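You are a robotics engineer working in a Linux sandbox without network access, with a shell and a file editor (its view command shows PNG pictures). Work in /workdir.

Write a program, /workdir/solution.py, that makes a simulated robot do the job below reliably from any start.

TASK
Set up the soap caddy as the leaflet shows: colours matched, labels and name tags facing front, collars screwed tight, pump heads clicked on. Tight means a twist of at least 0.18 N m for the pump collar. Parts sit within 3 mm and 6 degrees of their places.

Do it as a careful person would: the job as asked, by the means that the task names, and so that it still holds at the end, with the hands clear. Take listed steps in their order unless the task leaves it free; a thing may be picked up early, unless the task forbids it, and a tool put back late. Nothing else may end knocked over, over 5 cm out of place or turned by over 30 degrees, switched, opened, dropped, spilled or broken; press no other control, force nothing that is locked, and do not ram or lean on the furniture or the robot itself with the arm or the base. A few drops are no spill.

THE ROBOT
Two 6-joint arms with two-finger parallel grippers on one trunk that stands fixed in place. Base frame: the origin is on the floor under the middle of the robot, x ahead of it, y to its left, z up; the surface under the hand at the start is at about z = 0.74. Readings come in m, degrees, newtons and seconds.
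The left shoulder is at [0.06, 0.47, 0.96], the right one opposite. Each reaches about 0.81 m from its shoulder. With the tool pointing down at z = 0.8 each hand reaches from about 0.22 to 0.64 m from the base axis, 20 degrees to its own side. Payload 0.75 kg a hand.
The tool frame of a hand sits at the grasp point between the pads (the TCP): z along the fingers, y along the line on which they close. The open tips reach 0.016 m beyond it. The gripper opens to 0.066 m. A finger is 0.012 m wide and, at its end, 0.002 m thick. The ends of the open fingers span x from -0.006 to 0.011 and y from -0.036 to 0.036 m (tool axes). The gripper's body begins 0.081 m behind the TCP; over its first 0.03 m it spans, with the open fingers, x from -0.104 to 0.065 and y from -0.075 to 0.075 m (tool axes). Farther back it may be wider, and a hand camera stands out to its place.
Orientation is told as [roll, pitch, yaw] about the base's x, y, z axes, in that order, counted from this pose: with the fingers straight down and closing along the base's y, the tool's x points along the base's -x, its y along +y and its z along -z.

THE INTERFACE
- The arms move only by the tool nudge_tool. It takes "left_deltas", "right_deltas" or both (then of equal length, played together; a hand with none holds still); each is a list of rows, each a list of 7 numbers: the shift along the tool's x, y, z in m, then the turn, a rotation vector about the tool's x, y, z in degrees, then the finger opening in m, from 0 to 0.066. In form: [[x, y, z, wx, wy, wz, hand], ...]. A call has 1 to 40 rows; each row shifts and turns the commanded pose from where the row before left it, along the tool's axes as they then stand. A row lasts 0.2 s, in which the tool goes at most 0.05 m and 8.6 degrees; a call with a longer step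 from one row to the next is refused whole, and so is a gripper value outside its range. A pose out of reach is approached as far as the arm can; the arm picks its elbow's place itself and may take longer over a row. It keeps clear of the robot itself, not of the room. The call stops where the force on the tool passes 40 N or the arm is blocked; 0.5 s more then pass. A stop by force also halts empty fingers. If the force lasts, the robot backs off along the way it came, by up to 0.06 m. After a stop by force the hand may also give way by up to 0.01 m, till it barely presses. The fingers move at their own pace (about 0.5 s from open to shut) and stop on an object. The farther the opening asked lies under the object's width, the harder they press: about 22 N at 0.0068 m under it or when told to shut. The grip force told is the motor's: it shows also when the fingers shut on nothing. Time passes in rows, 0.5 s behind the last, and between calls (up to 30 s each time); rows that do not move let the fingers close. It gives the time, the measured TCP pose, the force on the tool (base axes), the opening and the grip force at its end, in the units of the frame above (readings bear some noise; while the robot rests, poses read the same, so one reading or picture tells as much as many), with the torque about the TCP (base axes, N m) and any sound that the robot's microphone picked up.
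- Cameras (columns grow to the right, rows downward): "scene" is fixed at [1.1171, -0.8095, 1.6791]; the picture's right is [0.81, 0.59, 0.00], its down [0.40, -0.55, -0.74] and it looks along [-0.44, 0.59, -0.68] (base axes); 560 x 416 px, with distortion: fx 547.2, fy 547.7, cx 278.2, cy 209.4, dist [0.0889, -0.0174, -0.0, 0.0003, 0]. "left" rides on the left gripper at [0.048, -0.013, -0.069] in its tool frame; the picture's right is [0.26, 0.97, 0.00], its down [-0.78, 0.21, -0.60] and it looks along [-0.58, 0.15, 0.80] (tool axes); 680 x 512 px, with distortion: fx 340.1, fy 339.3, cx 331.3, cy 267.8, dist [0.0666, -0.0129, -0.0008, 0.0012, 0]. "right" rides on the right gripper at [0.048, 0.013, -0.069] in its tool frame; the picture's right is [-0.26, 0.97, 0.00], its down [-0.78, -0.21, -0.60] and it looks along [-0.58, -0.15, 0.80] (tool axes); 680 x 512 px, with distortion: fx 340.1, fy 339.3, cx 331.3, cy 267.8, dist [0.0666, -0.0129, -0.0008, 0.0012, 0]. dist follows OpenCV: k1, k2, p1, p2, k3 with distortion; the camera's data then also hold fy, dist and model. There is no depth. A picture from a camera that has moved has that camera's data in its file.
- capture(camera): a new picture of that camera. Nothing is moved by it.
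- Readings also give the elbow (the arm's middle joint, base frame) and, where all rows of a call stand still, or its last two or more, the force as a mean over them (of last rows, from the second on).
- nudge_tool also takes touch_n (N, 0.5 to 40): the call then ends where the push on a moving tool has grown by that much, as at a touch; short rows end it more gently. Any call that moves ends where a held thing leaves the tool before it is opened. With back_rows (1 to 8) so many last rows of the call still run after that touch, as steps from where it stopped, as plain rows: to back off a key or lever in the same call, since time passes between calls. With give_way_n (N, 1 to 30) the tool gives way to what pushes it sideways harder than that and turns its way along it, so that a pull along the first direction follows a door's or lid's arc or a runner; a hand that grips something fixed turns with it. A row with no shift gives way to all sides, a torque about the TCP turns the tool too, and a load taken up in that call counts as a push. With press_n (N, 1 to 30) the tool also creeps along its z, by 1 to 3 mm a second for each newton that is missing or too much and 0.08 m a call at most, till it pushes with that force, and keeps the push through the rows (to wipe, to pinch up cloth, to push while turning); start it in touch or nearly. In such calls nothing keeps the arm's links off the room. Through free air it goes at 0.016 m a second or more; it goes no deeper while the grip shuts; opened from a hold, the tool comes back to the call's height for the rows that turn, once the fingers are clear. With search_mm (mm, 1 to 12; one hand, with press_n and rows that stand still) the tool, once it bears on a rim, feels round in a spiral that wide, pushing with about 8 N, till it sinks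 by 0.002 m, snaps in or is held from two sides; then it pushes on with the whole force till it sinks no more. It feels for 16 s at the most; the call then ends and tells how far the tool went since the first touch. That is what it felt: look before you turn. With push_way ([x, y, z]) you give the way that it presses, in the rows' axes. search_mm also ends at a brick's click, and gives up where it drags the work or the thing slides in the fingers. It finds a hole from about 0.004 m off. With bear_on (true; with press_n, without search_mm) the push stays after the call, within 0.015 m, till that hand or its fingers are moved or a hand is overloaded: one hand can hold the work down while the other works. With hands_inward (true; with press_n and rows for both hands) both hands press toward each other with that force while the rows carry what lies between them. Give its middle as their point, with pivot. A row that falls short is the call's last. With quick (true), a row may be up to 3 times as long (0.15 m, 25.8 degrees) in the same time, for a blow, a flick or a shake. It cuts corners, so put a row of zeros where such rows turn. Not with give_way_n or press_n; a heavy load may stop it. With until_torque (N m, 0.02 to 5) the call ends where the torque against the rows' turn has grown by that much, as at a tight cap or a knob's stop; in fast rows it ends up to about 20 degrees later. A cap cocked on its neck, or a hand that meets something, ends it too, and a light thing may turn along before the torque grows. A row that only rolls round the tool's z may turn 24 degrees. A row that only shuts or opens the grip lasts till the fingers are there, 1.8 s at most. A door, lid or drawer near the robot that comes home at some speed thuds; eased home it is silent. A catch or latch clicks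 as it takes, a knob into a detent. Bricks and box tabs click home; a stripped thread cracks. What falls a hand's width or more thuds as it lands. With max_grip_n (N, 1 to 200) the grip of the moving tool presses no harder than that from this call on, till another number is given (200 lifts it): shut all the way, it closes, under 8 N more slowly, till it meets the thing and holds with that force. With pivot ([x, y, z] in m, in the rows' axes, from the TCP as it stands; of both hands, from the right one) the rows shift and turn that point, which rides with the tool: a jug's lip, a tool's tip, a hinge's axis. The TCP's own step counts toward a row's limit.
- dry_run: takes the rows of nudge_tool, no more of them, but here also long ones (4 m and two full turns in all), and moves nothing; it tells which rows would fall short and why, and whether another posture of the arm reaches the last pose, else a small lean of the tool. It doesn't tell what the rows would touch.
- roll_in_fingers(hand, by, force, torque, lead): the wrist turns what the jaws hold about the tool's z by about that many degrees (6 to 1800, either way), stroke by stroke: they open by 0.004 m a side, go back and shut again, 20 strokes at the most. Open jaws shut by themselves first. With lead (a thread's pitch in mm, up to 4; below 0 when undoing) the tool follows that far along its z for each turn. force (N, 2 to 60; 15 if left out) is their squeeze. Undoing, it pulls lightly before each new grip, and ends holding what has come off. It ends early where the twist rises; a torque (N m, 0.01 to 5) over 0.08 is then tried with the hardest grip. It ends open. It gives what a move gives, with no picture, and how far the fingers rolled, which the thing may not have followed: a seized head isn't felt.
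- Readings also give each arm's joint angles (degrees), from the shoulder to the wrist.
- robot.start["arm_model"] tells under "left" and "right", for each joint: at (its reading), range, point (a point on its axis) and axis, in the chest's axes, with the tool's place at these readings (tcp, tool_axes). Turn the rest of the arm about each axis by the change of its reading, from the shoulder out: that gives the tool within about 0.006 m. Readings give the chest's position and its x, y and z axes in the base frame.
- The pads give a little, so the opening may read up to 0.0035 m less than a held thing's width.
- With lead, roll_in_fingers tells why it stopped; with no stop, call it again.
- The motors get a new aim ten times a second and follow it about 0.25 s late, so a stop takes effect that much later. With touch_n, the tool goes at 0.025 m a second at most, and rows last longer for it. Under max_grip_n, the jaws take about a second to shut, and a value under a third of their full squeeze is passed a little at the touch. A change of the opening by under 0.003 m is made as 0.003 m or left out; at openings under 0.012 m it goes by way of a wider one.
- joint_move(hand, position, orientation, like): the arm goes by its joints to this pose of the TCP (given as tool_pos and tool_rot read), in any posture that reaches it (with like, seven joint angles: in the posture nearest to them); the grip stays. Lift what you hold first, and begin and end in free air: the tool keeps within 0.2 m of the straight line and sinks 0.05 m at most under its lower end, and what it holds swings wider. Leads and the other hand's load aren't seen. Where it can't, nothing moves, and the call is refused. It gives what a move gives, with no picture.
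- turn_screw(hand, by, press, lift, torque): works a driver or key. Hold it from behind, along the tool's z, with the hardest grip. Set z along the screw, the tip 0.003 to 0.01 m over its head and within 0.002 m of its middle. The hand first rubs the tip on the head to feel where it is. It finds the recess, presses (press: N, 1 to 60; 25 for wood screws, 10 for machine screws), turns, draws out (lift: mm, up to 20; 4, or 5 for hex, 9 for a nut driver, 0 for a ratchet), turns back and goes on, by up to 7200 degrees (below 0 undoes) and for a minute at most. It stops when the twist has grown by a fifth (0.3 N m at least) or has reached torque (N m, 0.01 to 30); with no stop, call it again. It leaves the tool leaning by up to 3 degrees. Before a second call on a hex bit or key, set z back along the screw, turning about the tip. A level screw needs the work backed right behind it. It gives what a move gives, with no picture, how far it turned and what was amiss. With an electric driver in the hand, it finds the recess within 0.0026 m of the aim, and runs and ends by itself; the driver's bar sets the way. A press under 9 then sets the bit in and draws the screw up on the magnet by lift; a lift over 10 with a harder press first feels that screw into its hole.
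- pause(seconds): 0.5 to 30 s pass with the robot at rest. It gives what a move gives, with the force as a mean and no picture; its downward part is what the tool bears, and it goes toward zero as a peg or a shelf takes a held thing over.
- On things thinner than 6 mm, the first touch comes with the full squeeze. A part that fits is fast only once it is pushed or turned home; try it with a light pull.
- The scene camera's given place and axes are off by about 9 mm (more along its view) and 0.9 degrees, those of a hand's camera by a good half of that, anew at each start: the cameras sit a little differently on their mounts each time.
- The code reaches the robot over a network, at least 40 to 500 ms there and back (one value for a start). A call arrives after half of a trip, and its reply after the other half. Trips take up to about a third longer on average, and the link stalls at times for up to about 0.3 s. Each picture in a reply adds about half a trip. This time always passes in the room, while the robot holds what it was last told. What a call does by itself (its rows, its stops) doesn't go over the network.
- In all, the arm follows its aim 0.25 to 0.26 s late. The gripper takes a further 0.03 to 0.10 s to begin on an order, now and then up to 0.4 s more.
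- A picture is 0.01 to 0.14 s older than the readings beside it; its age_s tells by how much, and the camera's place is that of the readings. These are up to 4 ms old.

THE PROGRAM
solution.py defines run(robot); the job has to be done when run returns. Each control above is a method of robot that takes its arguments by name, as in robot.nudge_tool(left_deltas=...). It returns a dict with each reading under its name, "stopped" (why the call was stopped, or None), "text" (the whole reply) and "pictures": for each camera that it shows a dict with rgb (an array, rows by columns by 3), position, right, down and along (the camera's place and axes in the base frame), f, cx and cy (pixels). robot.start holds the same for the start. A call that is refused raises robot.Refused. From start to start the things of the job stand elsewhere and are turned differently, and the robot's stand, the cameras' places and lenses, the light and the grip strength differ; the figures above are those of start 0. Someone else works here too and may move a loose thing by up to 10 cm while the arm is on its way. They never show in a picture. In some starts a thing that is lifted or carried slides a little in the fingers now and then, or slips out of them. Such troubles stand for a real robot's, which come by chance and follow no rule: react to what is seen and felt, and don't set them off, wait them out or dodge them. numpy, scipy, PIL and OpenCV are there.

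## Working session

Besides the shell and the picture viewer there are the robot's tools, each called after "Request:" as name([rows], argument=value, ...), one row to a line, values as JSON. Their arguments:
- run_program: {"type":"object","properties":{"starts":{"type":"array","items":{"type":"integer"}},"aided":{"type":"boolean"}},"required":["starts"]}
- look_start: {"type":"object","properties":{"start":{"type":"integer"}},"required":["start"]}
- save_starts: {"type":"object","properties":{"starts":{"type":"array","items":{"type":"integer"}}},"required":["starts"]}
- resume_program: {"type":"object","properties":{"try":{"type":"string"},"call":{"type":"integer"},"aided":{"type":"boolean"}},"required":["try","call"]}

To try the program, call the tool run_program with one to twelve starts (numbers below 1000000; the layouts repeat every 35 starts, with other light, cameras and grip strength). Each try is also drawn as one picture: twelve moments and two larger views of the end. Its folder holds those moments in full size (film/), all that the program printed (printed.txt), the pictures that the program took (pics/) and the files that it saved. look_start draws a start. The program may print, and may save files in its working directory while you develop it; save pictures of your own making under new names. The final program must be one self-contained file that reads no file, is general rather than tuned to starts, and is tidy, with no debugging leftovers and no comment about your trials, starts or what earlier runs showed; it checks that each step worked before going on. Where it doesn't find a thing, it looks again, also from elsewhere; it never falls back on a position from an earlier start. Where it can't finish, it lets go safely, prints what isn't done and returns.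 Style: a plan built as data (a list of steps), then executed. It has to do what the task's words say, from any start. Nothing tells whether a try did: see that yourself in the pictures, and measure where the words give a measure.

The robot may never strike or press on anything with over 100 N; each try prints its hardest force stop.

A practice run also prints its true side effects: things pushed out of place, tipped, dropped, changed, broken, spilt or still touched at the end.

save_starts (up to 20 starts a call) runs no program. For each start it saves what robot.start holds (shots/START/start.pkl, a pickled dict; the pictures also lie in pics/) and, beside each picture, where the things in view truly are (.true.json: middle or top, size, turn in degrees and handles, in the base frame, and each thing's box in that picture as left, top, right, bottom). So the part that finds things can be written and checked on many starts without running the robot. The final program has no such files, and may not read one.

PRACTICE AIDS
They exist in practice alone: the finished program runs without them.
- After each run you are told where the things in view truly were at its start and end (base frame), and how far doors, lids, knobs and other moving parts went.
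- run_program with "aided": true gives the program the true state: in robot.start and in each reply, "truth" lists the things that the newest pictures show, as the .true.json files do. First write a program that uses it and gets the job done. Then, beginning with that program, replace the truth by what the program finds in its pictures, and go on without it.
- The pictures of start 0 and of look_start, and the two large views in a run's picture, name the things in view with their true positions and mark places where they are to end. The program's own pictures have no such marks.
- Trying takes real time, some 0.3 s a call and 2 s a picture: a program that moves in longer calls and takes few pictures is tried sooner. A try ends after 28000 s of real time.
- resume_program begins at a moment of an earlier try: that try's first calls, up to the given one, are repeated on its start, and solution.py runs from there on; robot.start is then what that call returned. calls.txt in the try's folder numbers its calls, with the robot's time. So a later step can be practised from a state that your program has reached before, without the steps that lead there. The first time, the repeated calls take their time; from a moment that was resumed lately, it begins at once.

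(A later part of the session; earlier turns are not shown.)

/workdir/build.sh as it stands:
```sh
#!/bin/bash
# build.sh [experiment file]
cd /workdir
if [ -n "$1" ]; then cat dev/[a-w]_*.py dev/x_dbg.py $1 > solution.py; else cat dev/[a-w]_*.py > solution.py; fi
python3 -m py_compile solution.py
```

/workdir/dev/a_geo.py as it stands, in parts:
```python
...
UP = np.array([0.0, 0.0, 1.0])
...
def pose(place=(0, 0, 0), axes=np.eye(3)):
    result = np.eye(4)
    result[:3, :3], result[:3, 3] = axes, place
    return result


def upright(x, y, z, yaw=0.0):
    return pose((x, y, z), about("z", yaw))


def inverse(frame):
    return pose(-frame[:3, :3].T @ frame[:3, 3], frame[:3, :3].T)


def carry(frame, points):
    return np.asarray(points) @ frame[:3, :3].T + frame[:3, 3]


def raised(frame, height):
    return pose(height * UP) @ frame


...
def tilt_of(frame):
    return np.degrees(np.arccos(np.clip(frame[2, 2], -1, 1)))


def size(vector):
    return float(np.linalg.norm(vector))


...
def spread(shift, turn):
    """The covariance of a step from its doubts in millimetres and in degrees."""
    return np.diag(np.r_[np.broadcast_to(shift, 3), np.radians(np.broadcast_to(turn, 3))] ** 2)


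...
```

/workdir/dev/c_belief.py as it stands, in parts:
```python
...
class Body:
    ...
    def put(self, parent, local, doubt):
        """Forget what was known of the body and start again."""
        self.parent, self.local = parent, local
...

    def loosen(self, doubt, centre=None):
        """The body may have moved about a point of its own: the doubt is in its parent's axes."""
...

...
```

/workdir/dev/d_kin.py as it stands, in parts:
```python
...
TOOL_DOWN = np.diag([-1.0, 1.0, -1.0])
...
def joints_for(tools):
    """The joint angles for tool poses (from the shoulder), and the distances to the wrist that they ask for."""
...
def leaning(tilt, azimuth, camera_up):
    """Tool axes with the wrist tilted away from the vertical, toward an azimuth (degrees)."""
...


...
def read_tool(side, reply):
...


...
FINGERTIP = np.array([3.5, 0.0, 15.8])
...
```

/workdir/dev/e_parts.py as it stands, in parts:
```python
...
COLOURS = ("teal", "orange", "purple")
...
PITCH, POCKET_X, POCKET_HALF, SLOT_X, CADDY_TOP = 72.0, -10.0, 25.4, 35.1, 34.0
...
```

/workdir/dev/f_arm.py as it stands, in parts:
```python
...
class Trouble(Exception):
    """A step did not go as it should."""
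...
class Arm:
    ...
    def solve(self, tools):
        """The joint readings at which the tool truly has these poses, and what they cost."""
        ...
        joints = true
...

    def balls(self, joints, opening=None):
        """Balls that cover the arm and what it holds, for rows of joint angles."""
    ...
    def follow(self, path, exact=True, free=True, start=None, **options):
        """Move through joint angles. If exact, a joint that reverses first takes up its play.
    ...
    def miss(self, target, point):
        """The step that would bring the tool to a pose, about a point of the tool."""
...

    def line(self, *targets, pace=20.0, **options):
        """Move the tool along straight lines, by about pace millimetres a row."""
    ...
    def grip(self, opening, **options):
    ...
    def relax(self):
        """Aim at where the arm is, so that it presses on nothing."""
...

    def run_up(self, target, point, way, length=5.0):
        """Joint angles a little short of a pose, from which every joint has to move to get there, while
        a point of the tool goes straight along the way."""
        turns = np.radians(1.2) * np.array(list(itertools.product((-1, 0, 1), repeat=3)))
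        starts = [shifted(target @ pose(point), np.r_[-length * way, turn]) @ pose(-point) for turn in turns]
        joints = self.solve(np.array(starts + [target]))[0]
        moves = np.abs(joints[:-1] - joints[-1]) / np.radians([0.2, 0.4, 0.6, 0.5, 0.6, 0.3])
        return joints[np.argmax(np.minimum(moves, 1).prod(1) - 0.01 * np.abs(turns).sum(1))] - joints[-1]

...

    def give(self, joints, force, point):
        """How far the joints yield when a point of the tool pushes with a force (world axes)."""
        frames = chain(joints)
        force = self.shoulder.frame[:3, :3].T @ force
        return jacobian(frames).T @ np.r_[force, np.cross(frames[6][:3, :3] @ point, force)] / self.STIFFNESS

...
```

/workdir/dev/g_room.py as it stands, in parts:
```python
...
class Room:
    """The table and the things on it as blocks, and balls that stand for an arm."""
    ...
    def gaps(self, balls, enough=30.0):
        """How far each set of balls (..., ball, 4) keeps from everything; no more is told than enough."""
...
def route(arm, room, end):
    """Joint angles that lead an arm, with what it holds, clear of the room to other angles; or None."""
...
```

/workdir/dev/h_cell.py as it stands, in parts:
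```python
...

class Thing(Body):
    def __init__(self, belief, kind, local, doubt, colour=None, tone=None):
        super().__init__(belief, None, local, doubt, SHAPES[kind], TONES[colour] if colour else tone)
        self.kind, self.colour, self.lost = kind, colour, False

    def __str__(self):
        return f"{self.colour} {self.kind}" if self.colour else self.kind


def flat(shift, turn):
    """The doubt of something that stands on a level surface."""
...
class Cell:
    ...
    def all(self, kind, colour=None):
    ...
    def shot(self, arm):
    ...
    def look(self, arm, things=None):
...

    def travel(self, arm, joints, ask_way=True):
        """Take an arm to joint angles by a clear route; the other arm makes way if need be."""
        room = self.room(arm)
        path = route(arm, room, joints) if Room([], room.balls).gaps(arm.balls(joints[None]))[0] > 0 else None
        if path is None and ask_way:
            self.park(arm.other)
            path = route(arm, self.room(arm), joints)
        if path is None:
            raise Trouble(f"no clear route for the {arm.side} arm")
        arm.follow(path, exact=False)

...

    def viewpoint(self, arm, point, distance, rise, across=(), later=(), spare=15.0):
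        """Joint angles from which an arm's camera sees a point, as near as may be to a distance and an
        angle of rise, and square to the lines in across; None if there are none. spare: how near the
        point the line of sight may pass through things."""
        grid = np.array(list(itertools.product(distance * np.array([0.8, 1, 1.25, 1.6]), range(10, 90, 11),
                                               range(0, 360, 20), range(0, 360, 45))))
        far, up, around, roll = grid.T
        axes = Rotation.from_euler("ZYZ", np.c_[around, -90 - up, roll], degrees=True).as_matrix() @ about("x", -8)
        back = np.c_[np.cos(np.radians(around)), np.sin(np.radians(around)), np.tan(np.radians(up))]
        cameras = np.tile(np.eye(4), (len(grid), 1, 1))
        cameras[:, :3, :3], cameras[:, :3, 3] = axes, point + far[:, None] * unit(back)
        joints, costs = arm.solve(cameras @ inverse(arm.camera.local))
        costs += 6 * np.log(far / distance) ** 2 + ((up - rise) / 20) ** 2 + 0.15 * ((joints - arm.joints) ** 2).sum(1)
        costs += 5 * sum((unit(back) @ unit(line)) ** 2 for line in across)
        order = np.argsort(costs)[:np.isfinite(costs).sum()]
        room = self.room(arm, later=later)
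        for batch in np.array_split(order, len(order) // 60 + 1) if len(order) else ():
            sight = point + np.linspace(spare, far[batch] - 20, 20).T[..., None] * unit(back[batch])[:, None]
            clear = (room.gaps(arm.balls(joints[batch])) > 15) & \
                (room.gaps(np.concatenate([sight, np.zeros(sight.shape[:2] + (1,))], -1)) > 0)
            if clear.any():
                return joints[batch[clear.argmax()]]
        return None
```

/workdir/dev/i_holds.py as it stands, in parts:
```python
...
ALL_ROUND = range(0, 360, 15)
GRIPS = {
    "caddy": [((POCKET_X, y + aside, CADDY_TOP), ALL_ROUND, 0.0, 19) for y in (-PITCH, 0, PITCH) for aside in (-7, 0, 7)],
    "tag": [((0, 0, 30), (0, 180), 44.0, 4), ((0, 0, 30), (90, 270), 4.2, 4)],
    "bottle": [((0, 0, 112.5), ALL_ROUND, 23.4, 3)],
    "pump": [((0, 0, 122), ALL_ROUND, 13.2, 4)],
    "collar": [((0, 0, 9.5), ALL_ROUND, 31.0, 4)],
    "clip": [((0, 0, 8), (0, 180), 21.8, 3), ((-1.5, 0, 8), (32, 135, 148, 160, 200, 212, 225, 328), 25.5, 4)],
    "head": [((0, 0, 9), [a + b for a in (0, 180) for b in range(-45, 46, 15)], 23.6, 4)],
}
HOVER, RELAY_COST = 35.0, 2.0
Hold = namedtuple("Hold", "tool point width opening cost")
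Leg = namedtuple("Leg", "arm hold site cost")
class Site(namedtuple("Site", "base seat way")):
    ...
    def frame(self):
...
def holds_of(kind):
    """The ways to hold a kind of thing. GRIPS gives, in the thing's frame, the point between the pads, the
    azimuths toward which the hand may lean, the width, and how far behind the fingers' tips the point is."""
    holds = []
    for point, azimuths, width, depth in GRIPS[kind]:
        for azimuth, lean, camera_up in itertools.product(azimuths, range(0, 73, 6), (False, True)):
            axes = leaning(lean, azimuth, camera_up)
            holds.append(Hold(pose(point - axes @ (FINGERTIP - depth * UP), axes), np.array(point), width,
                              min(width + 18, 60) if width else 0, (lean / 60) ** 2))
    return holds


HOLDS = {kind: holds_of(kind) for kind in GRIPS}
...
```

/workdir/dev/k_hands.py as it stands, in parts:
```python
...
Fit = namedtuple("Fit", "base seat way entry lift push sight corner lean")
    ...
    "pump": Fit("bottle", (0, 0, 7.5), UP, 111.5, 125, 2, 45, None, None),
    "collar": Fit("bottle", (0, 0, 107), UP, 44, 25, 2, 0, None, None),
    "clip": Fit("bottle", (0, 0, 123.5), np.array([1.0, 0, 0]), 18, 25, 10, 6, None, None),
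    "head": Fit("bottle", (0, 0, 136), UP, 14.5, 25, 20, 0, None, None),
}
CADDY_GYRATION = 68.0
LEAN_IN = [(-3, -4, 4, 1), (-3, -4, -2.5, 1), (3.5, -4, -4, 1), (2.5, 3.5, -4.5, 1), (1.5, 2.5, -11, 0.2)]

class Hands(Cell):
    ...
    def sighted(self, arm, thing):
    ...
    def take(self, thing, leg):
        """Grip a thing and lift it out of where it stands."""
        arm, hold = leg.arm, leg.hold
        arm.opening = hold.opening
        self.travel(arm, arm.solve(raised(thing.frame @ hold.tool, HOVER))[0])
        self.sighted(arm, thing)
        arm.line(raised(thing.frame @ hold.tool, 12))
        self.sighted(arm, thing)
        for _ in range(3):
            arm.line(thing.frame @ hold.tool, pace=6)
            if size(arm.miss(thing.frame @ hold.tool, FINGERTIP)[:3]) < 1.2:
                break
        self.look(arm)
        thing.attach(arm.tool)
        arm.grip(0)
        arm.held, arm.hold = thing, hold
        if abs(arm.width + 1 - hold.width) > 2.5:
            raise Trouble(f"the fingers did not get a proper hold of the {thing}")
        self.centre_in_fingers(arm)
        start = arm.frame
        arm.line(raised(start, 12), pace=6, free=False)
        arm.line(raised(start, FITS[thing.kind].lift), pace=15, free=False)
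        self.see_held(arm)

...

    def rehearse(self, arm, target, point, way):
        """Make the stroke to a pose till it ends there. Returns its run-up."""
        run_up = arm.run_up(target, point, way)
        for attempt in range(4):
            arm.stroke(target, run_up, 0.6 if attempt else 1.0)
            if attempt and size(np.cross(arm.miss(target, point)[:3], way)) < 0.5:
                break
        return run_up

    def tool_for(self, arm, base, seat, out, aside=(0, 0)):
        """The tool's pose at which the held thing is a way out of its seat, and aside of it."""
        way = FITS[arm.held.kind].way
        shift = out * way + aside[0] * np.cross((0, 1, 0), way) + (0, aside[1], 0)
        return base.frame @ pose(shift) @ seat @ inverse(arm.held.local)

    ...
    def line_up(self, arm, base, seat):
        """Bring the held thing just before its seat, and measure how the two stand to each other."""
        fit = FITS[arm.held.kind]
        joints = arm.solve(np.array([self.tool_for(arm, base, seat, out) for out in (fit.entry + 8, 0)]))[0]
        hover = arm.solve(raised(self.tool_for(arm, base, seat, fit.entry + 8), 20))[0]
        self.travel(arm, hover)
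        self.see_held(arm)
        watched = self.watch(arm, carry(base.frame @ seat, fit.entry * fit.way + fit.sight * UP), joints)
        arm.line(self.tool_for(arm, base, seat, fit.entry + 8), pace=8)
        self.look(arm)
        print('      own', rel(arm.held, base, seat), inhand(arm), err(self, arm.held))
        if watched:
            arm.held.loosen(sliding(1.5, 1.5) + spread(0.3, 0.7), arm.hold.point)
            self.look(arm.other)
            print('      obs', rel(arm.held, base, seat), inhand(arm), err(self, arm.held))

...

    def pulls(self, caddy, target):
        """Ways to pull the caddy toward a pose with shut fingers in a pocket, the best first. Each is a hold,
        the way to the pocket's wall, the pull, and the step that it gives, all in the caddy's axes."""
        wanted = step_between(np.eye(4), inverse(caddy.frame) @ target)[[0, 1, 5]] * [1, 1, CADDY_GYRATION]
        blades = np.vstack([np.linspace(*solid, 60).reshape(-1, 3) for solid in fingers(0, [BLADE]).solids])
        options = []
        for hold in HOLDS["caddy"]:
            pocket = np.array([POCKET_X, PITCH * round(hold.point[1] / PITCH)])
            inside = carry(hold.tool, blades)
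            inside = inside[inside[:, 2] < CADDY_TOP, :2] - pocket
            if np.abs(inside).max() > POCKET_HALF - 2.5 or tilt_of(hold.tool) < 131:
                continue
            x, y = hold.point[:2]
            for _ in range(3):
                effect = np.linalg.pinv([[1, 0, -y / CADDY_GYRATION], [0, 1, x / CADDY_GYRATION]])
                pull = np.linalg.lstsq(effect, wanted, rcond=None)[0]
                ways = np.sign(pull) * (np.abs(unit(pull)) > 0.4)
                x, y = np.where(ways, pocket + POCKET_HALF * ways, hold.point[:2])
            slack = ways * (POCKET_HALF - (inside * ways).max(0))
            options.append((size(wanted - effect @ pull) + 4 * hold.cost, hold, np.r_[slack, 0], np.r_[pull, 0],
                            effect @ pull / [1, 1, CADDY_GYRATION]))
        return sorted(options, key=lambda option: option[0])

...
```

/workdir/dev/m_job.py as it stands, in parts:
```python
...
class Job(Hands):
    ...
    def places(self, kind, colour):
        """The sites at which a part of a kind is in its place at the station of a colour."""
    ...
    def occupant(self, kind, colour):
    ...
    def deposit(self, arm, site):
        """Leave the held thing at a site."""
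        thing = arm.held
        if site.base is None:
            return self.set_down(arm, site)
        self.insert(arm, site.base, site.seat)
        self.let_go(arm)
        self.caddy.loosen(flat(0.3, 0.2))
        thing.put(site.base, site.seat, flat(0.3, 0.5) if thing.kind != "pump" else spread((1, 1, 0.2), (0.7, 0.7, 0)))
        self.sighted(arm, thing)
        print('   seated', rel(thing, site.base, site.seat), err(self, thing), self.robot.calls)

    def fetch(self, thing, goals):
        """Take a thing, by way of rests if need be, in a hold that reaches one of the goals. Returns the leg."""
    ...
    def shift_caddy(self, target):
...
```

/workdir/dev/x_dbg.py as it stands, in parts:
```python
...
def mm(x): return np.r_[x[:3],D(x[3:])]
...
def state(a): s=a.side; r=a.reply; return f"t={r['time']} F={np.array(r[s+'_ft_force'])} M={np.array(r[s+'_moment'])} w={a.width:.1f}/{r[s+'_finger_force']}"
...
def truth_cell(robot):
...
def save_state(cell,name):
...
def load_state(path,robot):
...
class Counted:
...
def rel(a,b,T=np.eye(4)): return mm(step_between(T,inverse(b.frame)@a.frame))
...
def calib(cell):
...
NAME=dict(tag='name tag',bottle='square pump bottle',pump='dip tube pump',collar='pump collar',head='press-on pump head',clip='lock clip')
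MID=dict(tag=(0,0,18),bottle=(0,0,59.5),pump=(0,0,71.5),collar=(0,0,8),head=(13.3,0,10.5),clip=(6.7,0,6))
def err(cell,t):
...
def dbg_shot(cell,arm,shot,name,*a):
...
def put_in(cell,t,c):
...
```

```bash
cd /workdir; python3 - <<'E'
import re
p='dev/h_cell.py'; s=open(p).read()
old=s[s.index('    def travel(self'):s.index('    def viewpoint(')]
new='''    def travel(self, arm, joints, later=()):
        """Take an arm to joint angles by a clear route. The other arm makes way if it stands in that
        route, or where the arm will be later."""
        room = self.room(arm)
        is_free = Room([], room.balls).gaps(arm.balls(np.array([joints, *later]))).min() > 0
        path = route(arm, room, joints) if is_free else None
        if path is None:
            self.park(arm.other)
            path = route(arm, self.room(arm), joints)
        if path is None:
            raise Trouble(f"no clear route for the {arm.side} arm")
        arm.follow(path, exact=False)

    def park(self, arm):
        path = route(arm, self.room(arm), PARKED)
        if path is None:
            raise Trouble(f"the {arm.side} arm cannot get out of the way")
        arm.follow(path, exact=False)

'''
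s=s.replace(old,new).replace('''class Thing(Body):''','''PARKED = joints_for(pose((330, 0, 110), TOOL_DOWN))[0]


class Thing(Body):''').replace('on it\n\nPARKED','on it\n\nPARKED')
open(p,'w').write(s)
p='dev/i_holds.py'; s=open(p).read()
s=s.replace('"collar": [((0, 0, 9.5), ALL_ROUND, 31.0, 4)]','"collar": [((0, 0, 9), ALL_ROUND, 31.0, 4)]')
s+='''

def plan_stroke(arms, room, centre):
    """The arm and the tool poses, STROKE_STEP apart, for the longest easy clockwise turn of a collar."""
    best, count = (0, None, None), 360 // STROKE_STEP
    for arm, lean, camera_up in itertools.product(arms, range(0, 61, 6), (False, True)):
        tools = np.array([pose(centre + 8 * UP - axes @ (FINGERTIP - 4 * UP), axes) for axes in (
            leaning(lean, -STROKE_STEP * k, camera_up) for k in range(count))])
        joints, costs = arm.solve(tools)
        costs = np.maximum(costs, arm.solve(raised(tools, HOVER))[1])
        able = np.isfinite(costs)
        if able.any():
            costs[able] += np.where(room.gaps(arm.balls(joints[able], STROKE_OPENING), enough=2.0) > 0, 0, np.inf)
        costs[np.abs(joints - np.roll(joints, 1, axis=0)).max(1) > 0.3] = np.inf
        for first in np.flatnonzero(np.isfinite(costs)):
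            span = (first + np.arange(count // 2 + 1)) % count
            span = span[np.isfinite(costs[span].cumsum())]
            worth = (len(span) - 1) / (1 + 0.5 * costs[span].mean() + (lean / 60) ** 2)
            if worth > best[0]:
                best = (worth, arm, raised(tools[span], 0) - pose(centre) + np.eye(4))
    return best[1:]
'''
s=s.replace('HOVER, RELAY_COST = 35.0, 2.0','HOVER, RELAY_COST = 35.0, 2.0\nSTROKE_STEP, STROKE_OPENING = 5, 42.0')
s=s.replace("best = (worth, arm, raised(tools[span], 0) - pose(centre) + np.eye(4))","best = (worth, arm, pose(-centre) @ tools[span])")
open(p,'w').write(s)
p='dev/k_hands.py'; s=open(p).read()
s=s.replace('"collar": Fit("bottle", (0, 0, 107), UP, 44, 25, 2, 0, None, None)','"collar": Fit("bottle", (0, 0, 115.5), UP, 35, 25, 2, 0, None, None)')
s=s.replace('CADDY_GYRATION = 68.0','CADDY_GYRATION = 68.0\nCOLLAR_HOME, THREAD_PITCH, FIRM_TWIST = 107.5, 3.175, 0.23')
s=s.replace('''    def pulls(self''','''    def tighten(self, collar):
        """Screw a collar down stroke by stroke. Near its end the turn goes in small steps, till the twist is firm."""
        bottle = collar.parent
        arm, stroke = plan_stroke(self.arms.values(), self.room(without=[collar]), carry(bottle.frame, COLLAR_HOME * UP))
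        if arm is None:
            raise Trouble("no arm can turn the collar")
        print('   stroke', arm.side, len(stroke), 180 - tilt_of(stroke[0]))
        sinking = THREAD_PITCH * STROKE_STEP / 360

        def path(lower=0.0):
            return list(arm.solve(np.array([pose(collar.frame[:3, 3] - lower * (0.5 + k * sinking) * UP) @ tool
                                            for k, tool in enumerate(stroke)]))[0])

        arm.opening = STROKE_OPENING
        self.travel(arm, arm.solve(pose(collar.frame[:3, 3] + HOVER * UP) @ stroke[0])[0], later=path())
        self.sighted(arm, collar)
        arm.line(pose(collar.frame[:3, 3]) @ stroke[0], pace=8)
        idle, steps_left, is_tight = [], (collar.local[2, 3] - COLLAR_HOME) / sinking, False
        while not is_tight and steps_left > -60:
            self.sighted(arm, collar)
            turn, done = path(lower=1.0), 0
            arm.grip(0)
            while abs(arm.width + 1 - HOLDS["collar"][0].width) < 2.5 and done < len(turn) - 1 and not is_tight:
                count = int(np.clip(steps_left - 7, 1, len(turn) - 1 - done))
                arm.follow(turn[done + 1:done + count + 1], free=False, start=turn[done])
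                done, steps_left = done + count, steps_left - count
                is_tight = arm.twist() > FIRM_TWIST + np.clip(np.median(idle or [0.1]), 0.02, 0.1)
                print(f'      {steps_left:.0f} twist {arm.twist():.2f}', state(arm), mm(arm.miss(pose(collar.frame[:3, 3]) @ stroke[done], FINGERTIP))[:3])
                idle.append(arm.twist())
            arm.relax()
            arm.grip(STROKE_OPENING)
            collar.local[2, 3] = COLLAR_HOME + max(steps_left, 0) * sinking
            if not done:
                break
            if not is_tight:
                arm.follow(path()[done::-1])
        arm.line(raised(arm.frame, HOVER), pace=10)
        collar.loosen(spread((0.1, 0.1, 2), 0))
        self.sighted(arm, collar)
        print('   tightened', is_tight, rel(collar, bottle), err(self, collar))
        if not is_tight or collar.local[2, 3] > COLLAR_HOME + 3:
            raise Trouble("the collar is not tight")

    def pulls(self''')
s=s.replace("self.travel(arm, arm.solve(raised(thing.frame @ hold.tool, HOVER))[0])\n        self.sighted(arm, thing)\n        arm.line(raised(thing","self.travel(arm, arm.solve(raised(thing.frame @ hold.tool, HOVER))[0], [arm.solve(thing.frame @ hold.tool)[0]])\n        self.sighted(arm, thing)\n        arm.line(raised(thing")
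s=s.replace("        self.travel(arm, hover)\n","        self.travel(arm, hover, joints)\n")
open(p,'w').write(s)
p='dev/f_arm.py'; s=open(p).read()
s=s.replace('''    def give(self''','''    def twist(self):
        """The torque against a clockwise turn about the vertical, from the last joint: it has the least friction."""
        axis = read_tool(self.side, self.reply)[:3, 2]
        return self.reply[self.side + "_moment"] @ axis / axis[2]

    def give(self''')
a=s.index('    def run_up('); b=s.index('    def twist(')
s=s[:a]+s[b:]
open(p,'w').write(s)
p='dev/k_hands.py'; s=open(p).read()
a=s.index('    def rehearse('); b=s.index('    def tool_for(')
s=s[:a]+s[b:]
open(p,'w').write(s)
p='dev/m_job.py'; s=open(p).read()
s=s.replace('''flat(0.3, 0.5) if thing.kind != "pump" else spread((1, 1, 0.2), (0.7, 0.7, 0)))''','''flat(0.3, 0.5) if thing.kind != "pump" else spread((1, 1, 0.2), (0.7, 0.7, 0)))''')
s=s.replace("thing.put(site.base, site.seat,","thing.put(site.base, site.seat.copy(),")
open(p,'w').write(s)
E
cat > exp/e26.py <<'E'
def run(robot):
    robot=Counted(robot); robot.calls=289; cell=load_state('/workdir/runs/034_start7/spump.pkl',robot); R=cell.arms['right']; L=cell.arms['left']
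    for c,t in zip(('orange','teal','purple'),cell.all('collar')):
        put_in(cell,t,c); cell.tighten(t)
    t=cell.all('clip','teal')[0]; leg=cell.fetch(t,cell.places('clip','teal')); A=leg.arm; b,seat,_=leg.site
    seat=seat@pose((0,0,.7))
    cell.line_up(A,b,seat)
    for out in (18,14,11,8,5,2,-1,-4,-7,-10):
        A.line(cell.tool_for(A,b,seat,out),pace=4,free=out>17); cell.look(A.other); print(out,rel(t,b,seat),err(cell,t),err(cell,b),state(A))
E
./build.sh exp/e26.py
```

```text
(no output)
```

Request:
resume_program(try="034_start7", call=289, aided=true)

```text
start 7: the program ran to its end; ended at 1159 s after 275 calls; force stops 0; side effects: sc clip0 is still touched; picture: runs/037_start7/film.png
truly, at the start (base frame, m): square pump bottle middle [0.429, -0.317, 0.803], turned 98.0 degrees; name tag middle [0.524, -0.232, 0.762], turned 90.0 degrees; dip tube pump middle [0.41, 0.191, 0.819], turned 90.0 degrees; lock clip middle [0.605, -0.403, 0.75], turned 90.0 degrees; square pump bottle middle [0.429, -0.232, 0.803], turned 84.0 degrees; name tag middle [0.523, -0.402, 0.762], turned 90.0 degrees; dip tube pump middle [0.41, 0.263, 0.819], turned 90.0 degrees; lock clip middle [0.606, -0.318, 0.75], turned 90.0 degrees; square pump bottle middle [0.428, -0.402, 0.803], turned 94.0 degrees; name tag middle [0.524, -0.317, 0.762], turned 90.0 degrees; dip tube pump middle [0.411, 0.335, 0.819], turned 90.0 degrees; lock clip middle [0.606, -0.233, 0.75], turned 90.0 degrees; pump collar middle [0.507, 0.178, 0.752], turned 90.0 degrees; press-on pump head middle [0.6, 0.181, 0.754], turned 105.0 degrees; pump collar middle [0.507, 0.263, 0.752], turned 90.0 degrees; press-on pump head middle [0.601, 0.26, 0.754],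 turned 80.0 degrees
truly, at the end (base frame, m): square pump bottle middle [0.425, -0.105, 0.809], turned 89.0 degrees; name tag middle [0.473, -0.105, 0.778], turned 88.0 degrees; dip tube pump middle [0.424, -0.105, 0.828], turned 149.0 degrees; lock clip middle [0.428, -0.106, 0.881], turned 89.0 degrees; square pump bottle middle [0.429, -0.032, 0.807], turned 88.0 degrees; name tag middle [0.474, -0.033, 0.778], turned 89.0 degrees; dip tube pump middle [0.429, -0.032, 0.827], turned 119.0 degrees; lock clip middle [0.607, -0.318, 0.75], turned 90.0 degrees; square pump bottle middle [0.43, 0.04, 0.807], turned 88.0 degrees; name tag middle [0.476, 0.039, 0.778], turned 89.0 degrees; dip tube pump middle [0.43, 0.04, 0.827], turned -98.0 degrees; lock clip middle [0.607, -0.233, 0.75], turned 90.0 degrees; pump collar middle [0.429, -0.032, 0.864], turned -45.0 degrees; press-on pump head middle [0.599, 0.181, 0.754], turned 105.0 degrees; pump collar middle [0.423, -0.105, 0.865], turned -41.0 degrees; press-on pump head middle [0.6, 0.26, 0.754], turned 80.0 degrees
[15.32 -1.36  0.71 -0.15 -0.18 -0.04] truth-belief [ 1.69 -0.14  0.8 ] truth-belief [-1.38  0.98  0.24] t=1139.5 F=[5.9 4.6 0.5] M=[-0.07  0.14 -0.01] w=25.1/27.1
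   look 61 run tool [-0.19  0.04 -0.06  0.01 -0.02 -0.06] l caddy:0.79 teal clip:1.00 teal bottle:0.09 collar:0.40 pump:0.21 0.7s
11 [12.83 -1.2   0.87  0.21 -0.03 -0.37] truth-belief [1.12 0.72 0.69] truth-belief [-1.39  0.97  0.26] t=1141.9 F=[6.4 5.3 0.3] M=[-0.14  0.07 -0.01] w=25.1/26.8
   look 62 run tool [-0.07  0.01  0.06 -0.01  0.01 -0.01] l caddy:0.78 teal clip:1.00 teal bottle:0.10 collar:0.32 pump:0.23 0.7s
8 [ 9.68 -1.72  1.64 -0.03 -0.32 -0.24] truth-belief [ 1.27  0.13 -0.09] truth-belief [-1.41  0.95  0.28] t=1144.5 F=[6.3 5.2 0.1] M=[-0.01  0.04  0.  ] w=25.1/26.9
   look 63 run tool [ 0.1   0.03  0.01 -0.01  0.03  0.03] l caddy:0.78 teal clip:1.00 teal bottle:0.45 collar:0.47 pump:0.17 0.5s
5 [ 5.28 -0.03  0.56  0.21 -0.06 -0.08] truth-belief [1.64 0.34 0.04] truth-belief [-0.34  0.94  0.3 ] t=1147.1 F=[ 5.2  6.1 -0.5] M=[-0.13  0.07  0.  ] w=25.1/27.0
   look 64 run tool [-0.06 -0.02 -0.04 -0.01 -0.01 -0.01] l caddy:0.78 teal clip:1.00 teal bottle:0.19 collar:0.36 pump:0.27 0.7s
2 [ 3.1  -0.55  1.14 -0.15 -0.26 -0.23] truth-belief [1.82 0.8  0.45] truth-belief [-1.34  0.92  0.31] t=1149.2 F=[5.8 5.  0.4] M=[-0.03  0.05 -0.03] w=25.1/27.0
   look 65 run tool [ 0.04  0.01 -0.05  0.01 -0.03  0.01] l caddy:0.78 teal clip:1.00 teal bottle:0.11 collar:0.31 pump:0.24 0.7s
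-1 [ 0.   -0.2   1.5   0.06 -0.31  0.14] truth-belief [1.89 0.35 0.09] truth-belief [-1.34 -0.09  1.32] t=1151.8 F=[6.3 6.7 1.2] M=[-0.09  0.01 -0.01] w=25.1/26.6
   look 66 run tool [ 0.09 -0.01  0.01 -0.01  0.02  0.02] l caddy:0.78 teal clip:0.83 collar:0.48 pump:0.27 0.5s
-4 [-3.35 -0.06  0.82 -0.29 -0.33  0.35] truth-belief [1.28 0.06 0.77] truth-belief [-0.29  0.9   0.33] t=1154.2 F=[5.4 5.4 0. ] M=[-0.07  0.06  0.  ] w=25.1/26.9
   look 67 run tool [-0.01  0.02 -0.01 -0.   -0.02 -0.01] l caddy:0.79 teal clip:0.86 teal bottle:0.16 collar:0.42 pump:0.30 0.7s
-7 [-6.02  0.03  1.32  0.02 -0.21 -0.19] truth-belief [1.91 0.01 0.29] truth-belief [-1.29  0.88  0.34] t=1156.4 F=[ 4.9  5.9 -0.1] M=[-0.12  0.    0.03] w=25.1/26.4
   look 68 run tool [ 0.01  0.   -0.   -0.   -0.01 -0.  ] l caddy:0.78 teal clip:1.00 teal bottle:0.12 collar:0.11 pump:0.32 0.7s
-10 [-7.37 -0.75  1.43  0.07 -0.33 -0.17] truth-belief [ 1.27 -0.24  1.17] truth-belief [-2.29 -0.13  1.34] t=1159.0 F=[7.9 5.9 0.2] M=[-0.11  0.07  0.02] w=25.1/27.2
```

```bash
cd /workdir; cat runs/037_start7/printed.txt | grep -v '   look' | cut -c1-200
```

```text
== collar left lean 24 az 45 up w31.0 cost 0.33 [-42.11  -4.75 123.3 ]
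      own [-0.13  0.47 42.45  0.36 -0.19 -0.3 ] [-0.12 -0.1  -0.86 -0.01 -1.11  0.39] truth-belief [0.73 0.56 0.25]
      obs [-0.09 -0.5  41.69 -0.77 -0.54 -0.31] [0.49 0.06 0.18 0.04 0.02 0.39] truth-belief [0.62 1.42 0.95]
      home [-0.44  0.39  0.98  0.54  0.4   0.23] t=559.5 F=[-2.5  1.4  4.3] M=[-0.13 -0.14  0.08] w=30.7/27.5
   seated [-0.3   0.1   0.01 -0.    0.   -0.  ] truth-belief [ 0.73 -0.15  0.64] 313
   stroke right 37 12.000000000000028
      146 twist 0.04 t=589.7 F=[-4.8 -8.9  1.4] M=[ 0.   -0.12  0.06] w=30.5/27.1 [ 0.1  -0.02  1.42]
      110 twist 0.07 t=612.4 F=[-4.4 -6.3  0.3] M=[ 0.08 -0.17  0.11] w=30.2/26.9 [-0.47  0.49  1.85]
      74 twist 0.05 t=635.4 F=[0.6 0.1 3.3] M=[-0.12  0.    0.03] w=30.2/26.9 [0.03 0.46 2.32]
      38 twist -0.01 t=658.6 F=[-5.1 -7.   0.6] M=[ 0.04 -0.19  0.03] w=30.0/25.7 [0.28 0.   3.55]
      8 twist 0.02 t=681.1 F=[-5.2 -6.5 -0.1] M=[ 0.13 -0.06  0.05] w=30.0/27.0 [-0.76 -0.08  1.6 ]
      7 twist 0.03 t=682.3 F=[-4.  -6.1 -0.2] M=[ 0.23 -0.07  0.08] w=30.0/27.2 [-0.77 -0.2   1.61]
      6 twist 0.04 t=683.5 F=[-4.  -7.2  0.4] M=[ 0.22 -0.09  0.09] w=30.0/27.0 [-0.52 -0.1   1.67]
      5 twist -0.03 t=684.7 F=[-4.4 -6.9 -0.5] M=[ 0.19 -0.08  0.01] w=30.0/26.3 [-0.83 -0.28  1.65]
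      4 twist 0.03 t=685.8 F=[-4.9 -7.7  0.1] M=[0.12 0.   0.05] w=30.0/27.2 [-0.54 -0.09  1.79]
      3 twist 0.07 t=687.0 F=[-5.2 -8.8  1.1] M=[0.09 0.03 0.08] w=30.0/27.1 [-0.44 -0.03  1.71]
      2 twist 0.08 t=688.1 F=[-5.2 -7.4  0.8] M=[ 0.09 -0.23  0.13] w=30.0/26.7 [-0.53 -0.09  1.66]
      1 twist 0.20 t=704.0 F=[7.2 7.1 2.3] M=[-0.18  0.01  0.23] w=30.0/26.5 [-0.34  0.45 -0.07]
      -0 twist 0.37 t=705.4 F=[7.2 5.8 1.8] M=[-0.04  0.23  0.41] w=30.0/27.1 [-0.18  0.34 -0.1 ]
   tightened True [  0.09  -0.29 107.87  -0.06  -0.02  60.14] truth-belief [ 0.31  0.6  -0.  ]
== collar left lean 36 az 60 down w31.0 cost 0.85 [-42.16 -78.46 123.55]
      own [ 0.15 -0.24 39.37  0.07  0.06  0.  ] [-0.38 -0.02 -1.12 -0.09  0.22 -0.09] truth-belief [ 0.94 -0.27  0.02]
      obs [ 0.92 -1.5  39.3  -0.05 -0.04  0.03] [-1.51 -0.02 -0.27 -0.13  0.08 -0.06] truth-belief [0.28 0.96 0.13]
      home [-1.43  1.55  0.01 -0.09 -0.24 -0.44] t=750.2 F=[-0.8  0.8  4.3] M=[ 0.04 -0.03  0.01] w=30.0/27.1
   seated [-0.32  0.89 -0.01 -0.    0.   -0.05] truth-belief [ 0.63 -0.71  0.55] 390
   stroke right 37 0.0
      145 twist 0.08 t=782.4 F=[5.3 4.2 0. ] M=[-0.11  0.05  0.08] w=30.2/26.8 [-0.55 -0.22  1.82]
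      109 twist 0.04 t=806.0 F=[2.7 2.1 0.4] M=[ 0.02 -0.16  0.04] w=29.8/27.0 [ 0.54 -0.25  2.93]
      73 twist 0.04 t=829.4 F=[ 6.1  3.5 -1.6] M=[-0.08 -0.16  0.05] w=29.7/26.7 [-1.51 -0.31  1.37]
      37 twist 0.10 t=852.6 F=[4.4 3.4 0.2] M=[-0.04 -0.12  0.1 ] w=29.7/26.9 [-1.53  0.98  1.22]
      7 twist 0.05 t=874.8 F=[6.5 5.5 0.2] M=[-0.02 -0.1   0.05] w=29.7/26.9 [-1.78  0.64  0.88]
      6 twist 0.05 t=876.0 F=[5.  5.  0.7] M=[ 0.01 -0.15  0.05] w=29.7/26.7 [-1.77  0.63  0.78]
      5 twist 0.04 t=877.2 F=[5.8 3.6 0.3] M=[-0.04 -0.14  0.05] w=29.7/27.3 [-1.83  0.41  0.67]
      4 twist 0.04 t=878.4 F=[5.7 5.1 0.2] M=[-0.04 -0.13  0.05] w=29.7/26.9 [-1.91  0.53  0.58]
      3 twist 0.02 t=879.5 F=[ 5.9  6.6 -0.1] M=[-0.1  -0.05  0.03] w=29.7/26.7 [-1.59  0.7   0.49]
      2 twist 0.03 t=880.7 F=[5.4 4.9 0.1] M=[-0.05 -0.11  0.03] w=29.7/26.8 [-1.53  0.74  0.39]
      1 twist 0.11 t=881.9 F=[6.5 4.4 0.3] M=[-0.08 -0.05  0.11] w=29.7/27.2 [-1.41  0.84  0.21]
      0 twist 0.24 t=897.4 F=[-4.8 -6.6  1.9] M=[-0.08 -0.01  0.24] w=29.5/26.5 [ 0.55 -0.09 -0.71]
      -1 twist 0.38 t=898.6 F=[-1.9 -3.5  2.1] M=[-0.2   0.17  0.38] w=29.5/27.1 [ 0.66 -0.35 -0.49]
   tightened True [ -0.31   0.47 107.89  -0.06  -0.04  59.92] truth-belief [ 1.27  0.32 -0.13]
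== collar left lean 6 az 345 up w31.0 cost 0.05 [-40.78  66.97 123.69]
      own [ 0.62  0.88 40.82 -0.21  0.06 -0.31] [ 2.17 -0.14  1.42  0.35  1.27  0.92] truth-belief [ -1.62 -72.7  -48.48]
      obs [ 0.5   1.08 39.37 -0.74 -0.18 -0.34] [ 1.87 -0.08  2.76  0.43  1.82  0.95] truth-belief [ -1.44 -72.92 -47.1 ]
      home [ 0.17  0.43  0.49 -0.99 -0.7   0.09] t=945.7 F=[0.3 0.7 1.6] M=[-0.1  -0.12  0.02] w=30.0/27.0
   seated [-0.24  0.25  0.   -0.01 -0.   -0.01] truth-belief [ -0.66 -72.02  -7.65] 469
   stroke left 37 6.0
      145 twist 0.01 t=972.9 F=[-4.9  5.6 -1.1] M=[-0.12 -0.22  0.04] w=30.8/26.8 [-1.15 -0.62  1.95]
      109 twist 0.05 t=995.3 F=[-5.3  5.7  0.1] M=[-0.02 -0.06  0.06] w=30.9/27.0 [0.25 0.37 0.65]
      73 twist 0.02 t=1018.8 F=[-5.8  6.1  0.3] M=[ 0.03 -0.01  0.02] w=30.9/27.1 [-0.41 -0.48  1.68]
      37 twist 0.02 t=1041.3 F=[-4.7  4.   0.5] M=[-0.12 -0.24  0.06] w=30.5/27.4 [-0.37 -0.53  1.94]
      7 twist 0.08 t=1062.7 F=[-5.6  5.7 -0.1] M=[ 0.08 -0.09  0.09] w=29.5/27.6 [-0.16 -1.02  1.54]
      6 twist 0.01 t=1063.8 F=[-5.2  6.   0.4] M=[ 0.02 -0.12  0.02] w=29.5/27.6 [-0.16 -1.16  1.57]
      5 twist 0.09 t=1065.0 F=[ 1.2 -1.4  2.5] M=[0.26 0.08 0.06] w=29.5/26.6 [-0.46 -0.81  1.7 ]
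      4 twist 0.04 t=1066.1 F=[-5.2  5.7 -0.6] M=[ 0.   -0.16  0.06] w=29.5/27.3 [-0.48 -0.8   1.64]
      3 twist -0.01 t=1067.3 F=[-5.   6.3  0.3] M=[-0.03 -0.12  0.01] w=29.5/26.4 [-0.39 -0.97  1.57]
      2 twist 0.10 t=1068.5 F=[ 1.9 -1.3  2.9] M=[0.26 0.   0.07] w=29.5/26.8 [-0.64 -0.66  1.71]
      1 twist -0.02 t=1069.7 F=[-2.1  2.5  0.4] M=[ 0.05 -0.01 -0.02] w=29.5/26.8 [-0.81 -0.46  1.72]
      0 twist -0.01 t=1084.0 F=[ 5.2 -6.2 -1.5] M=[0.1  0.03 0.  ] w=30.0/27.1 [-1.21 -0.09 -0.97]
      -1 twist -0.00 t=1085.4 F=[ 5.3 -5.8  0.9] M=[0.35 0.13 0.02] w=30.0/26.9 [-1.4  -0.58 -0.93]
      -2 twist -0.00 t=1086.6 F=[ 5.6 -6.5  1.5] M=[0.13 0.12 0.01] w=30.0/26.9 [-1.65  0.09 -0.95]
      -3 twist 0.01 t=1087.7 F=[ 5.5 -6.1  0.7] M=[0.23 0.08 0.03] w=30.0/27.6 [-1.19 -0.32 -0.72]
      -4 twist 0.13 t=1088.9 F=[ 4.4 -6.3  1.6] M=[0.17 0.14 0.14] w=30.0/26.8 [-1.44 -0.09 -0.82]
      -5 twist 0.26 t=1090.3 F=[ 4.7 -5.2  1.2] M=[0.33 0.15 0.29] w=30.0/27.2 [-1.1  -0.24 -0.7 ]
   tightened True [ -0.33  -0.32 107.93   0.02   0.06 119.96] truth-belief [ -0.61 -71.48  -0.11]
== teal clip right lean 0 az 11 down w25.5 cost 0.02 [-42.67 -77.96 131.78]
      own [27.21 -0.99 -0.57  0.1  -0.93 -0.6 ] [ 4.5  -0.4  -3.16  2.18 -1.4   0.85] truth-belief [ 1.07 -0.11  0.86]
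      obs [26.92 -0.87  0.    0.24 -1.12 -0.76] [ 4.23 -0.37 -3.74  2.38 -1.34  1.  ] truth-belief [ 1.31 -0.24  0.3 ]
18 [18.72 -0.52  0.84  0.13 -0.04 -0.55] truth-belief [ 1.31  0.19 -0.35] truth-belief [-1.37  0.99  0.21] t=1137.2 F=[ 6.6  6.2 -0.4] M=[-0.03 -0.03  0.04] w=25.1/27.0
14 [15.32 -1.36  0.71 -0.15 -0.18 -0.04] truth-belief [ 1.69 -0.14  0.8 ] truth-belief [-1.38  0.98  0.24] t=1139.5 F=[5.9 4.6 0.5] M=[-0.07  0.14 -0.01] w=25.1/27.1
11 [12.83 -1.2   0.87  0.21 -0.03 -0.37] truth-belief [1.12 0.72 0.69] truth-belief [-1.39  0.97  0.26] t=1141.9 F=[6.4 5.3 0.3] M=[-0.14  0.07 -0.01] w=25.1/26.8
8 [ 9.68 -1.72  1.64 -0.03 -0.32 -0.24] truth-belief [ 1.27  0.13 -0.09] truth-belief [-1.41  0.95  0.28] t=1144.5 F=[6.3 5.2 0.1] M=[-0.01  0.04  0.  ] w=25.1/26.9
5 [ 5.28 -0.03  0.56  0.21 -0.06 -0.08] truth-belief [1.64 0.34 0.04] truth-belief [-0.34  0.94  0.3 ] t=1147.1 F=[ 5.2  6.1 -0.5] M=[-0.13  0.07  0.  ] w=25.1/27.0
2 [ 3.1  -0.55  1.14 -0.15 -0.26 -0.23] truth-belief [1.82 0.8  0.45] truth-belief [-1.34  0.92  0.31] t=1149.2 F=[5.8 5.  0.4] M=[-0.03  0.05 -0.03] w=25.1/27.0
-1 [ 0.   -0.2   1.5   0.06 -0.31  0.14] truth-belief [1.89 0.35 0.09] truth-belief [-1.34 -0.09  1.32] t=1151.8 F=[6.3 6.7 1.2] M=[-0.09  0.01 -0.01] w=25.1/26.6
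-4 [-3.35 -0.06  0.82 -0.29 -0.33  0.35] truth-belief [1.28 0.06 0.77] truth-belief [-0.29  0.9   0.33] t=1154.2 F=[5.4 5.4 0. ] M=[-0.07  0.06  0.  ] w=25.1/26.9
-7 [-6.02  0.03  1.32  0.02 -0.21 -0.19] truth-belief [1.91 0.01 0.29] truth-belief [-1.29  0.88  0.34] t=1156.4 F=[ 4.9  5.9 -0.1] M=[-0.12  0.    0.03] w=25.1/26.4
-10 [-7.37 -0.75  1.43  0.07 -0.33 -0.17] truth-belief [ 1.27 -0.24  1.17] truth-belief [-2.29 -0.13  1.34] t=1159.0 F=[7.9 5.9 0.2] M=[-0.11  0.07  0.02] w=25.1/27.2
```

```bash
cd /workdir; grep -n 'look 5[2-9]' runs/037_start7/printed.txt | cut -c1-200; python3 tmp/ov.py 37 55 57 58 62 65 68 -z .78; ls runs/037_start7/pics | tail -5; tail -5 runs/037_start7/calls.txt | cut -c1-200
```

```text
117:   look 52 sighted tool [ 0.12  0.31  0.15  0.12  0.03 -0.02] r caddy:0.75 0.1s
118:   look 53 sighted tool [-0.89 -0.05 -0.66 -0.01  0.24 -0.05] r  0.1s
119:   look 54 take tool [-0.17 -0.02  1.06 -0.04  0.09 -0.  ] r  0.1s
120:   look 55 held [0.88, 0.89, 0.84] [ 4.67 -0.28 -3.49  1.71 -2.15  0.28]
121:   look 56 held [0.95, 0.91, 0.86] [ 4.46 -0.42 -3.09  1.71 -2.19  0.4 ]
122:   look 57 line_up tool [-0.17 -0.19 -0.25 -0.05  0.08 -0.03] r caddy:0.84 teal clip:0.84 pump:0.26 0.4s
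124:   look 58 line_up tool [-0.31 -0.44  0.86 -0.1  -0.22 -0.1 ] l caddy:0.78 teal clip:1.00 pump:0.29 0.5s
126:   look 59 run tool [ 0.05  0.02 -0.05  0.01  0.01  0.02] l caddy:0.79 leaflet:0.45 teal clip:1.00 teal bottle:0.13 pump:0.23 0.5s
617_left.png
619_left.json
619_left.png
621_left.json
621_left.png
560 1154.5 s capture
561 1156.4 s nudge_tool
562 1156.7 s capture
563 1159.0 s nudge_tool
564 1159.2 s capture
```

View /workdir/tmp/a.png

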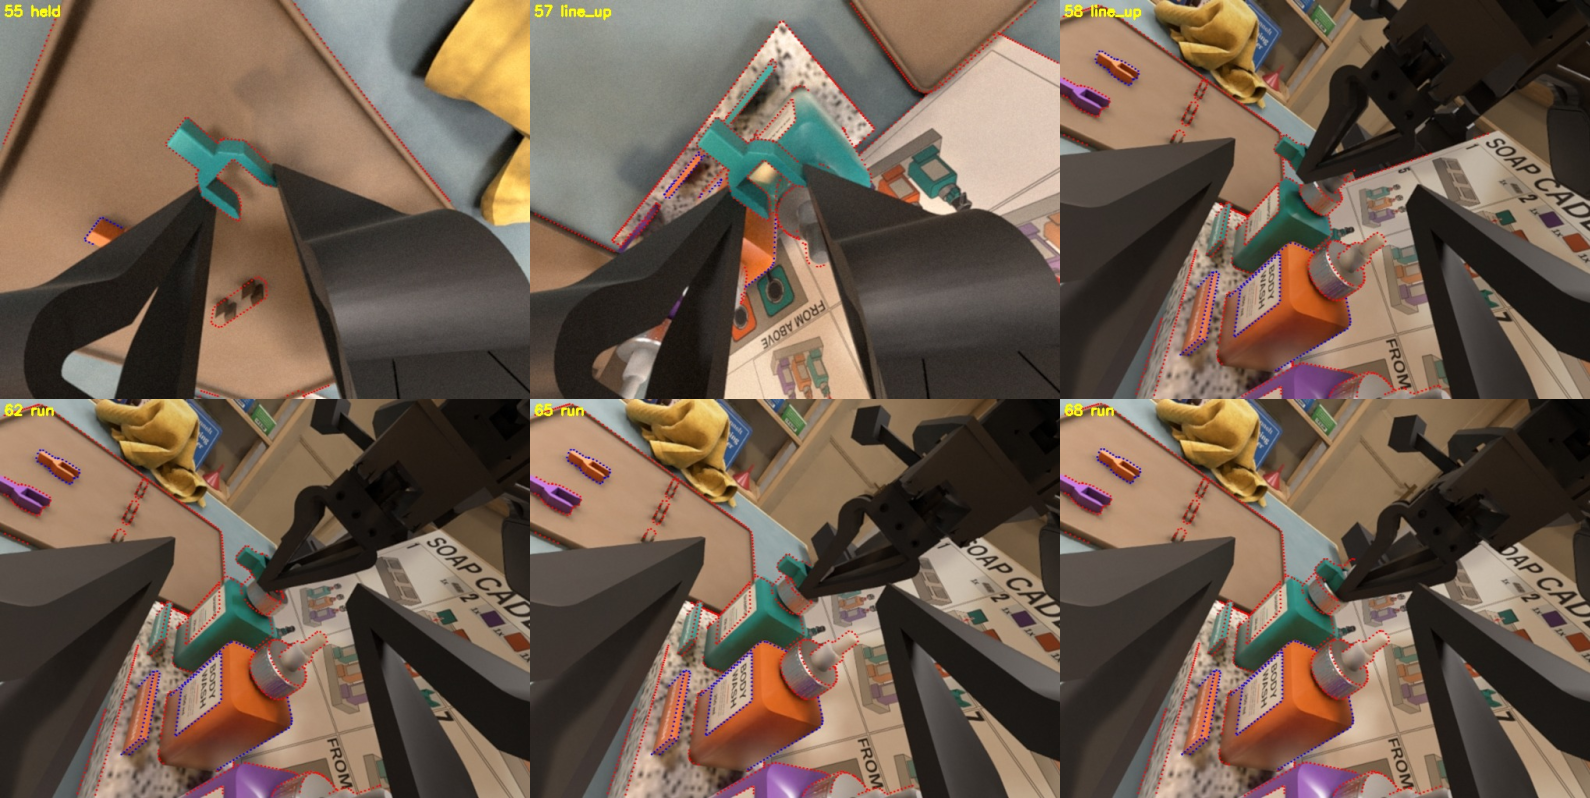

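```bash
cd /workdir; python3 - <<'E'
p='dev/i_holds.py'; s=open(p).read()
old=s[s.index('GRIPS = {'):s.index('HOVER, RELAY')]
new='''GRIPS = {
    "caddy": [((POCKET_X, y + aside, CADDY_TOP), ALL_ROUND, 0.0, 19, 0) for y in (-PITCH, 0, PITCH)
              for aside in (-7, 0, 7)],
    "tag": [((0, 0, 30), (0, 180), 44.0, 4, 0), ((0, 0, 30), (90, 270), 4.2, 4, 0)],
    "bottle": [((0, 0, 112.5), ALL_ROUND, 23.4, 3, 0)],
    "pump": [((0, 0, 122), ALL_ROUND, 13.2, 4, 0)],
    "collar": [((0, 0, 9), ALL_ROUND, 31.0, 4, 0)],
    "clip": [((0, 0, 8), (0, 180), 21.8, 3, 0), ((-1.5, 0, 8), (32, 135, 148, 160, 200, 212, 225, 328), 25.5, 4, 3)],
    "head": [((0, 0, 9), [a + b for a in (0, 180) for b in range(-45, 46, 15)], 23.6, 4, 0)],
}
'''
s=s.replace(old,new).replace('for point, azimuths, width, depth in GRIPS[kind]','for point, azimuths, width, depth, cost in GRIPS[kind]').replace("if width else 0, (lean / 60) ** 2))","if width else 0, cost + (lean / 60) ** 2))")
open(p,'w').write(s)
p='dev/k_hands.py'; s=open(p).read()
s=s.replace('COLLAR_HOME, THREAD_PITCH, FIRM_TWIST = 107.5','COLLAR_HOME, THREAD_PITCH, FIRM_TWIST = 107.8').replace('(0, 0, 115.5), UP, 35','(0, 0, 115.7), UP, 35').replace('(0, 0, 123.5), np','(0, 0, 123.9), np')
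s=s.replace("                print(f'      {steps_left:.0f} twist {arm.twist():.2f}', state(arm), mm(arm.miss(pose(collar.frame[:3, 3]) @ stroke[done], FINGERTIP))[:3])\n","")
s=s.replace("print('   tightened', is_tight,","print('   tightened', is_tight, round(steps_left), np.array(idle),")
open(p,'w').write(s)
E
cat > exp/e27.py <<'E'
def tr(cell,*ts):
    out=[]
    for t in ts:
        c=[carry(inverse(cell.K),1000*np.array(u['centre'])) for u in cell.robot.truth if u['name']==NAME[t.kind]]
        out.append(f"{t.kind} {min(c,key=lambda x:size(x-carry(t.frame,MID[t.kind]))).round(1)}")
    return ' '.join(out)
def run(robot):
    robot=Counted(robot); cell=truth_cell(robot); calib(cell); R=cell.arms['right']; L=cell.arms['left']; caddy=cell.all('caddy')[0]
    cell.shift_caddy(upright(-25,0,0)); save_state(cell,'s0')
    for kind in ('tag','bottle'):
        for c in COLOURS[::-1]: put_in(cell,cell.all(kind,c)[0],c)
        save_state(cell,'s'+kind)
    for c,t in zip(COLOURS,cell.all('pump')): put_in(cell,t,c)
    save_state(cell,'spump')
    for c,t in zip(('orange','teal','purple'),cell.all('collar')):
        put_in(cell,t,c); cell.tighten(t)
    save_state(cell,'scollar')
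    t=cell.all('clip','teal')[0]; leg=cell.fetch(t,cell.places('clip','teal')); A=leg.arm; b,seat,_=leg.site
    seat=seat@pose((0,0,1.)); col=cell.occupant('collar','teal'); tag=cell.all('tag','teal')[0]
    cell.line_up(A,b,seat); save_state(cell,'sclip')
    for out in (14,8,5,2,0,-3,-6,-9,-12,-15,-18,-21,-24):
        A.line(cell.tool_for(A,b,seat,out),pace=4,free=out>13); dbg_shot(cell,A,cell.shot(A),'push'); print(out,rel(t,b,seat),tr(cell,t,col,b,tag),state(A))
E
./build.sh exp/e27.py
```

```text
(no output)
```

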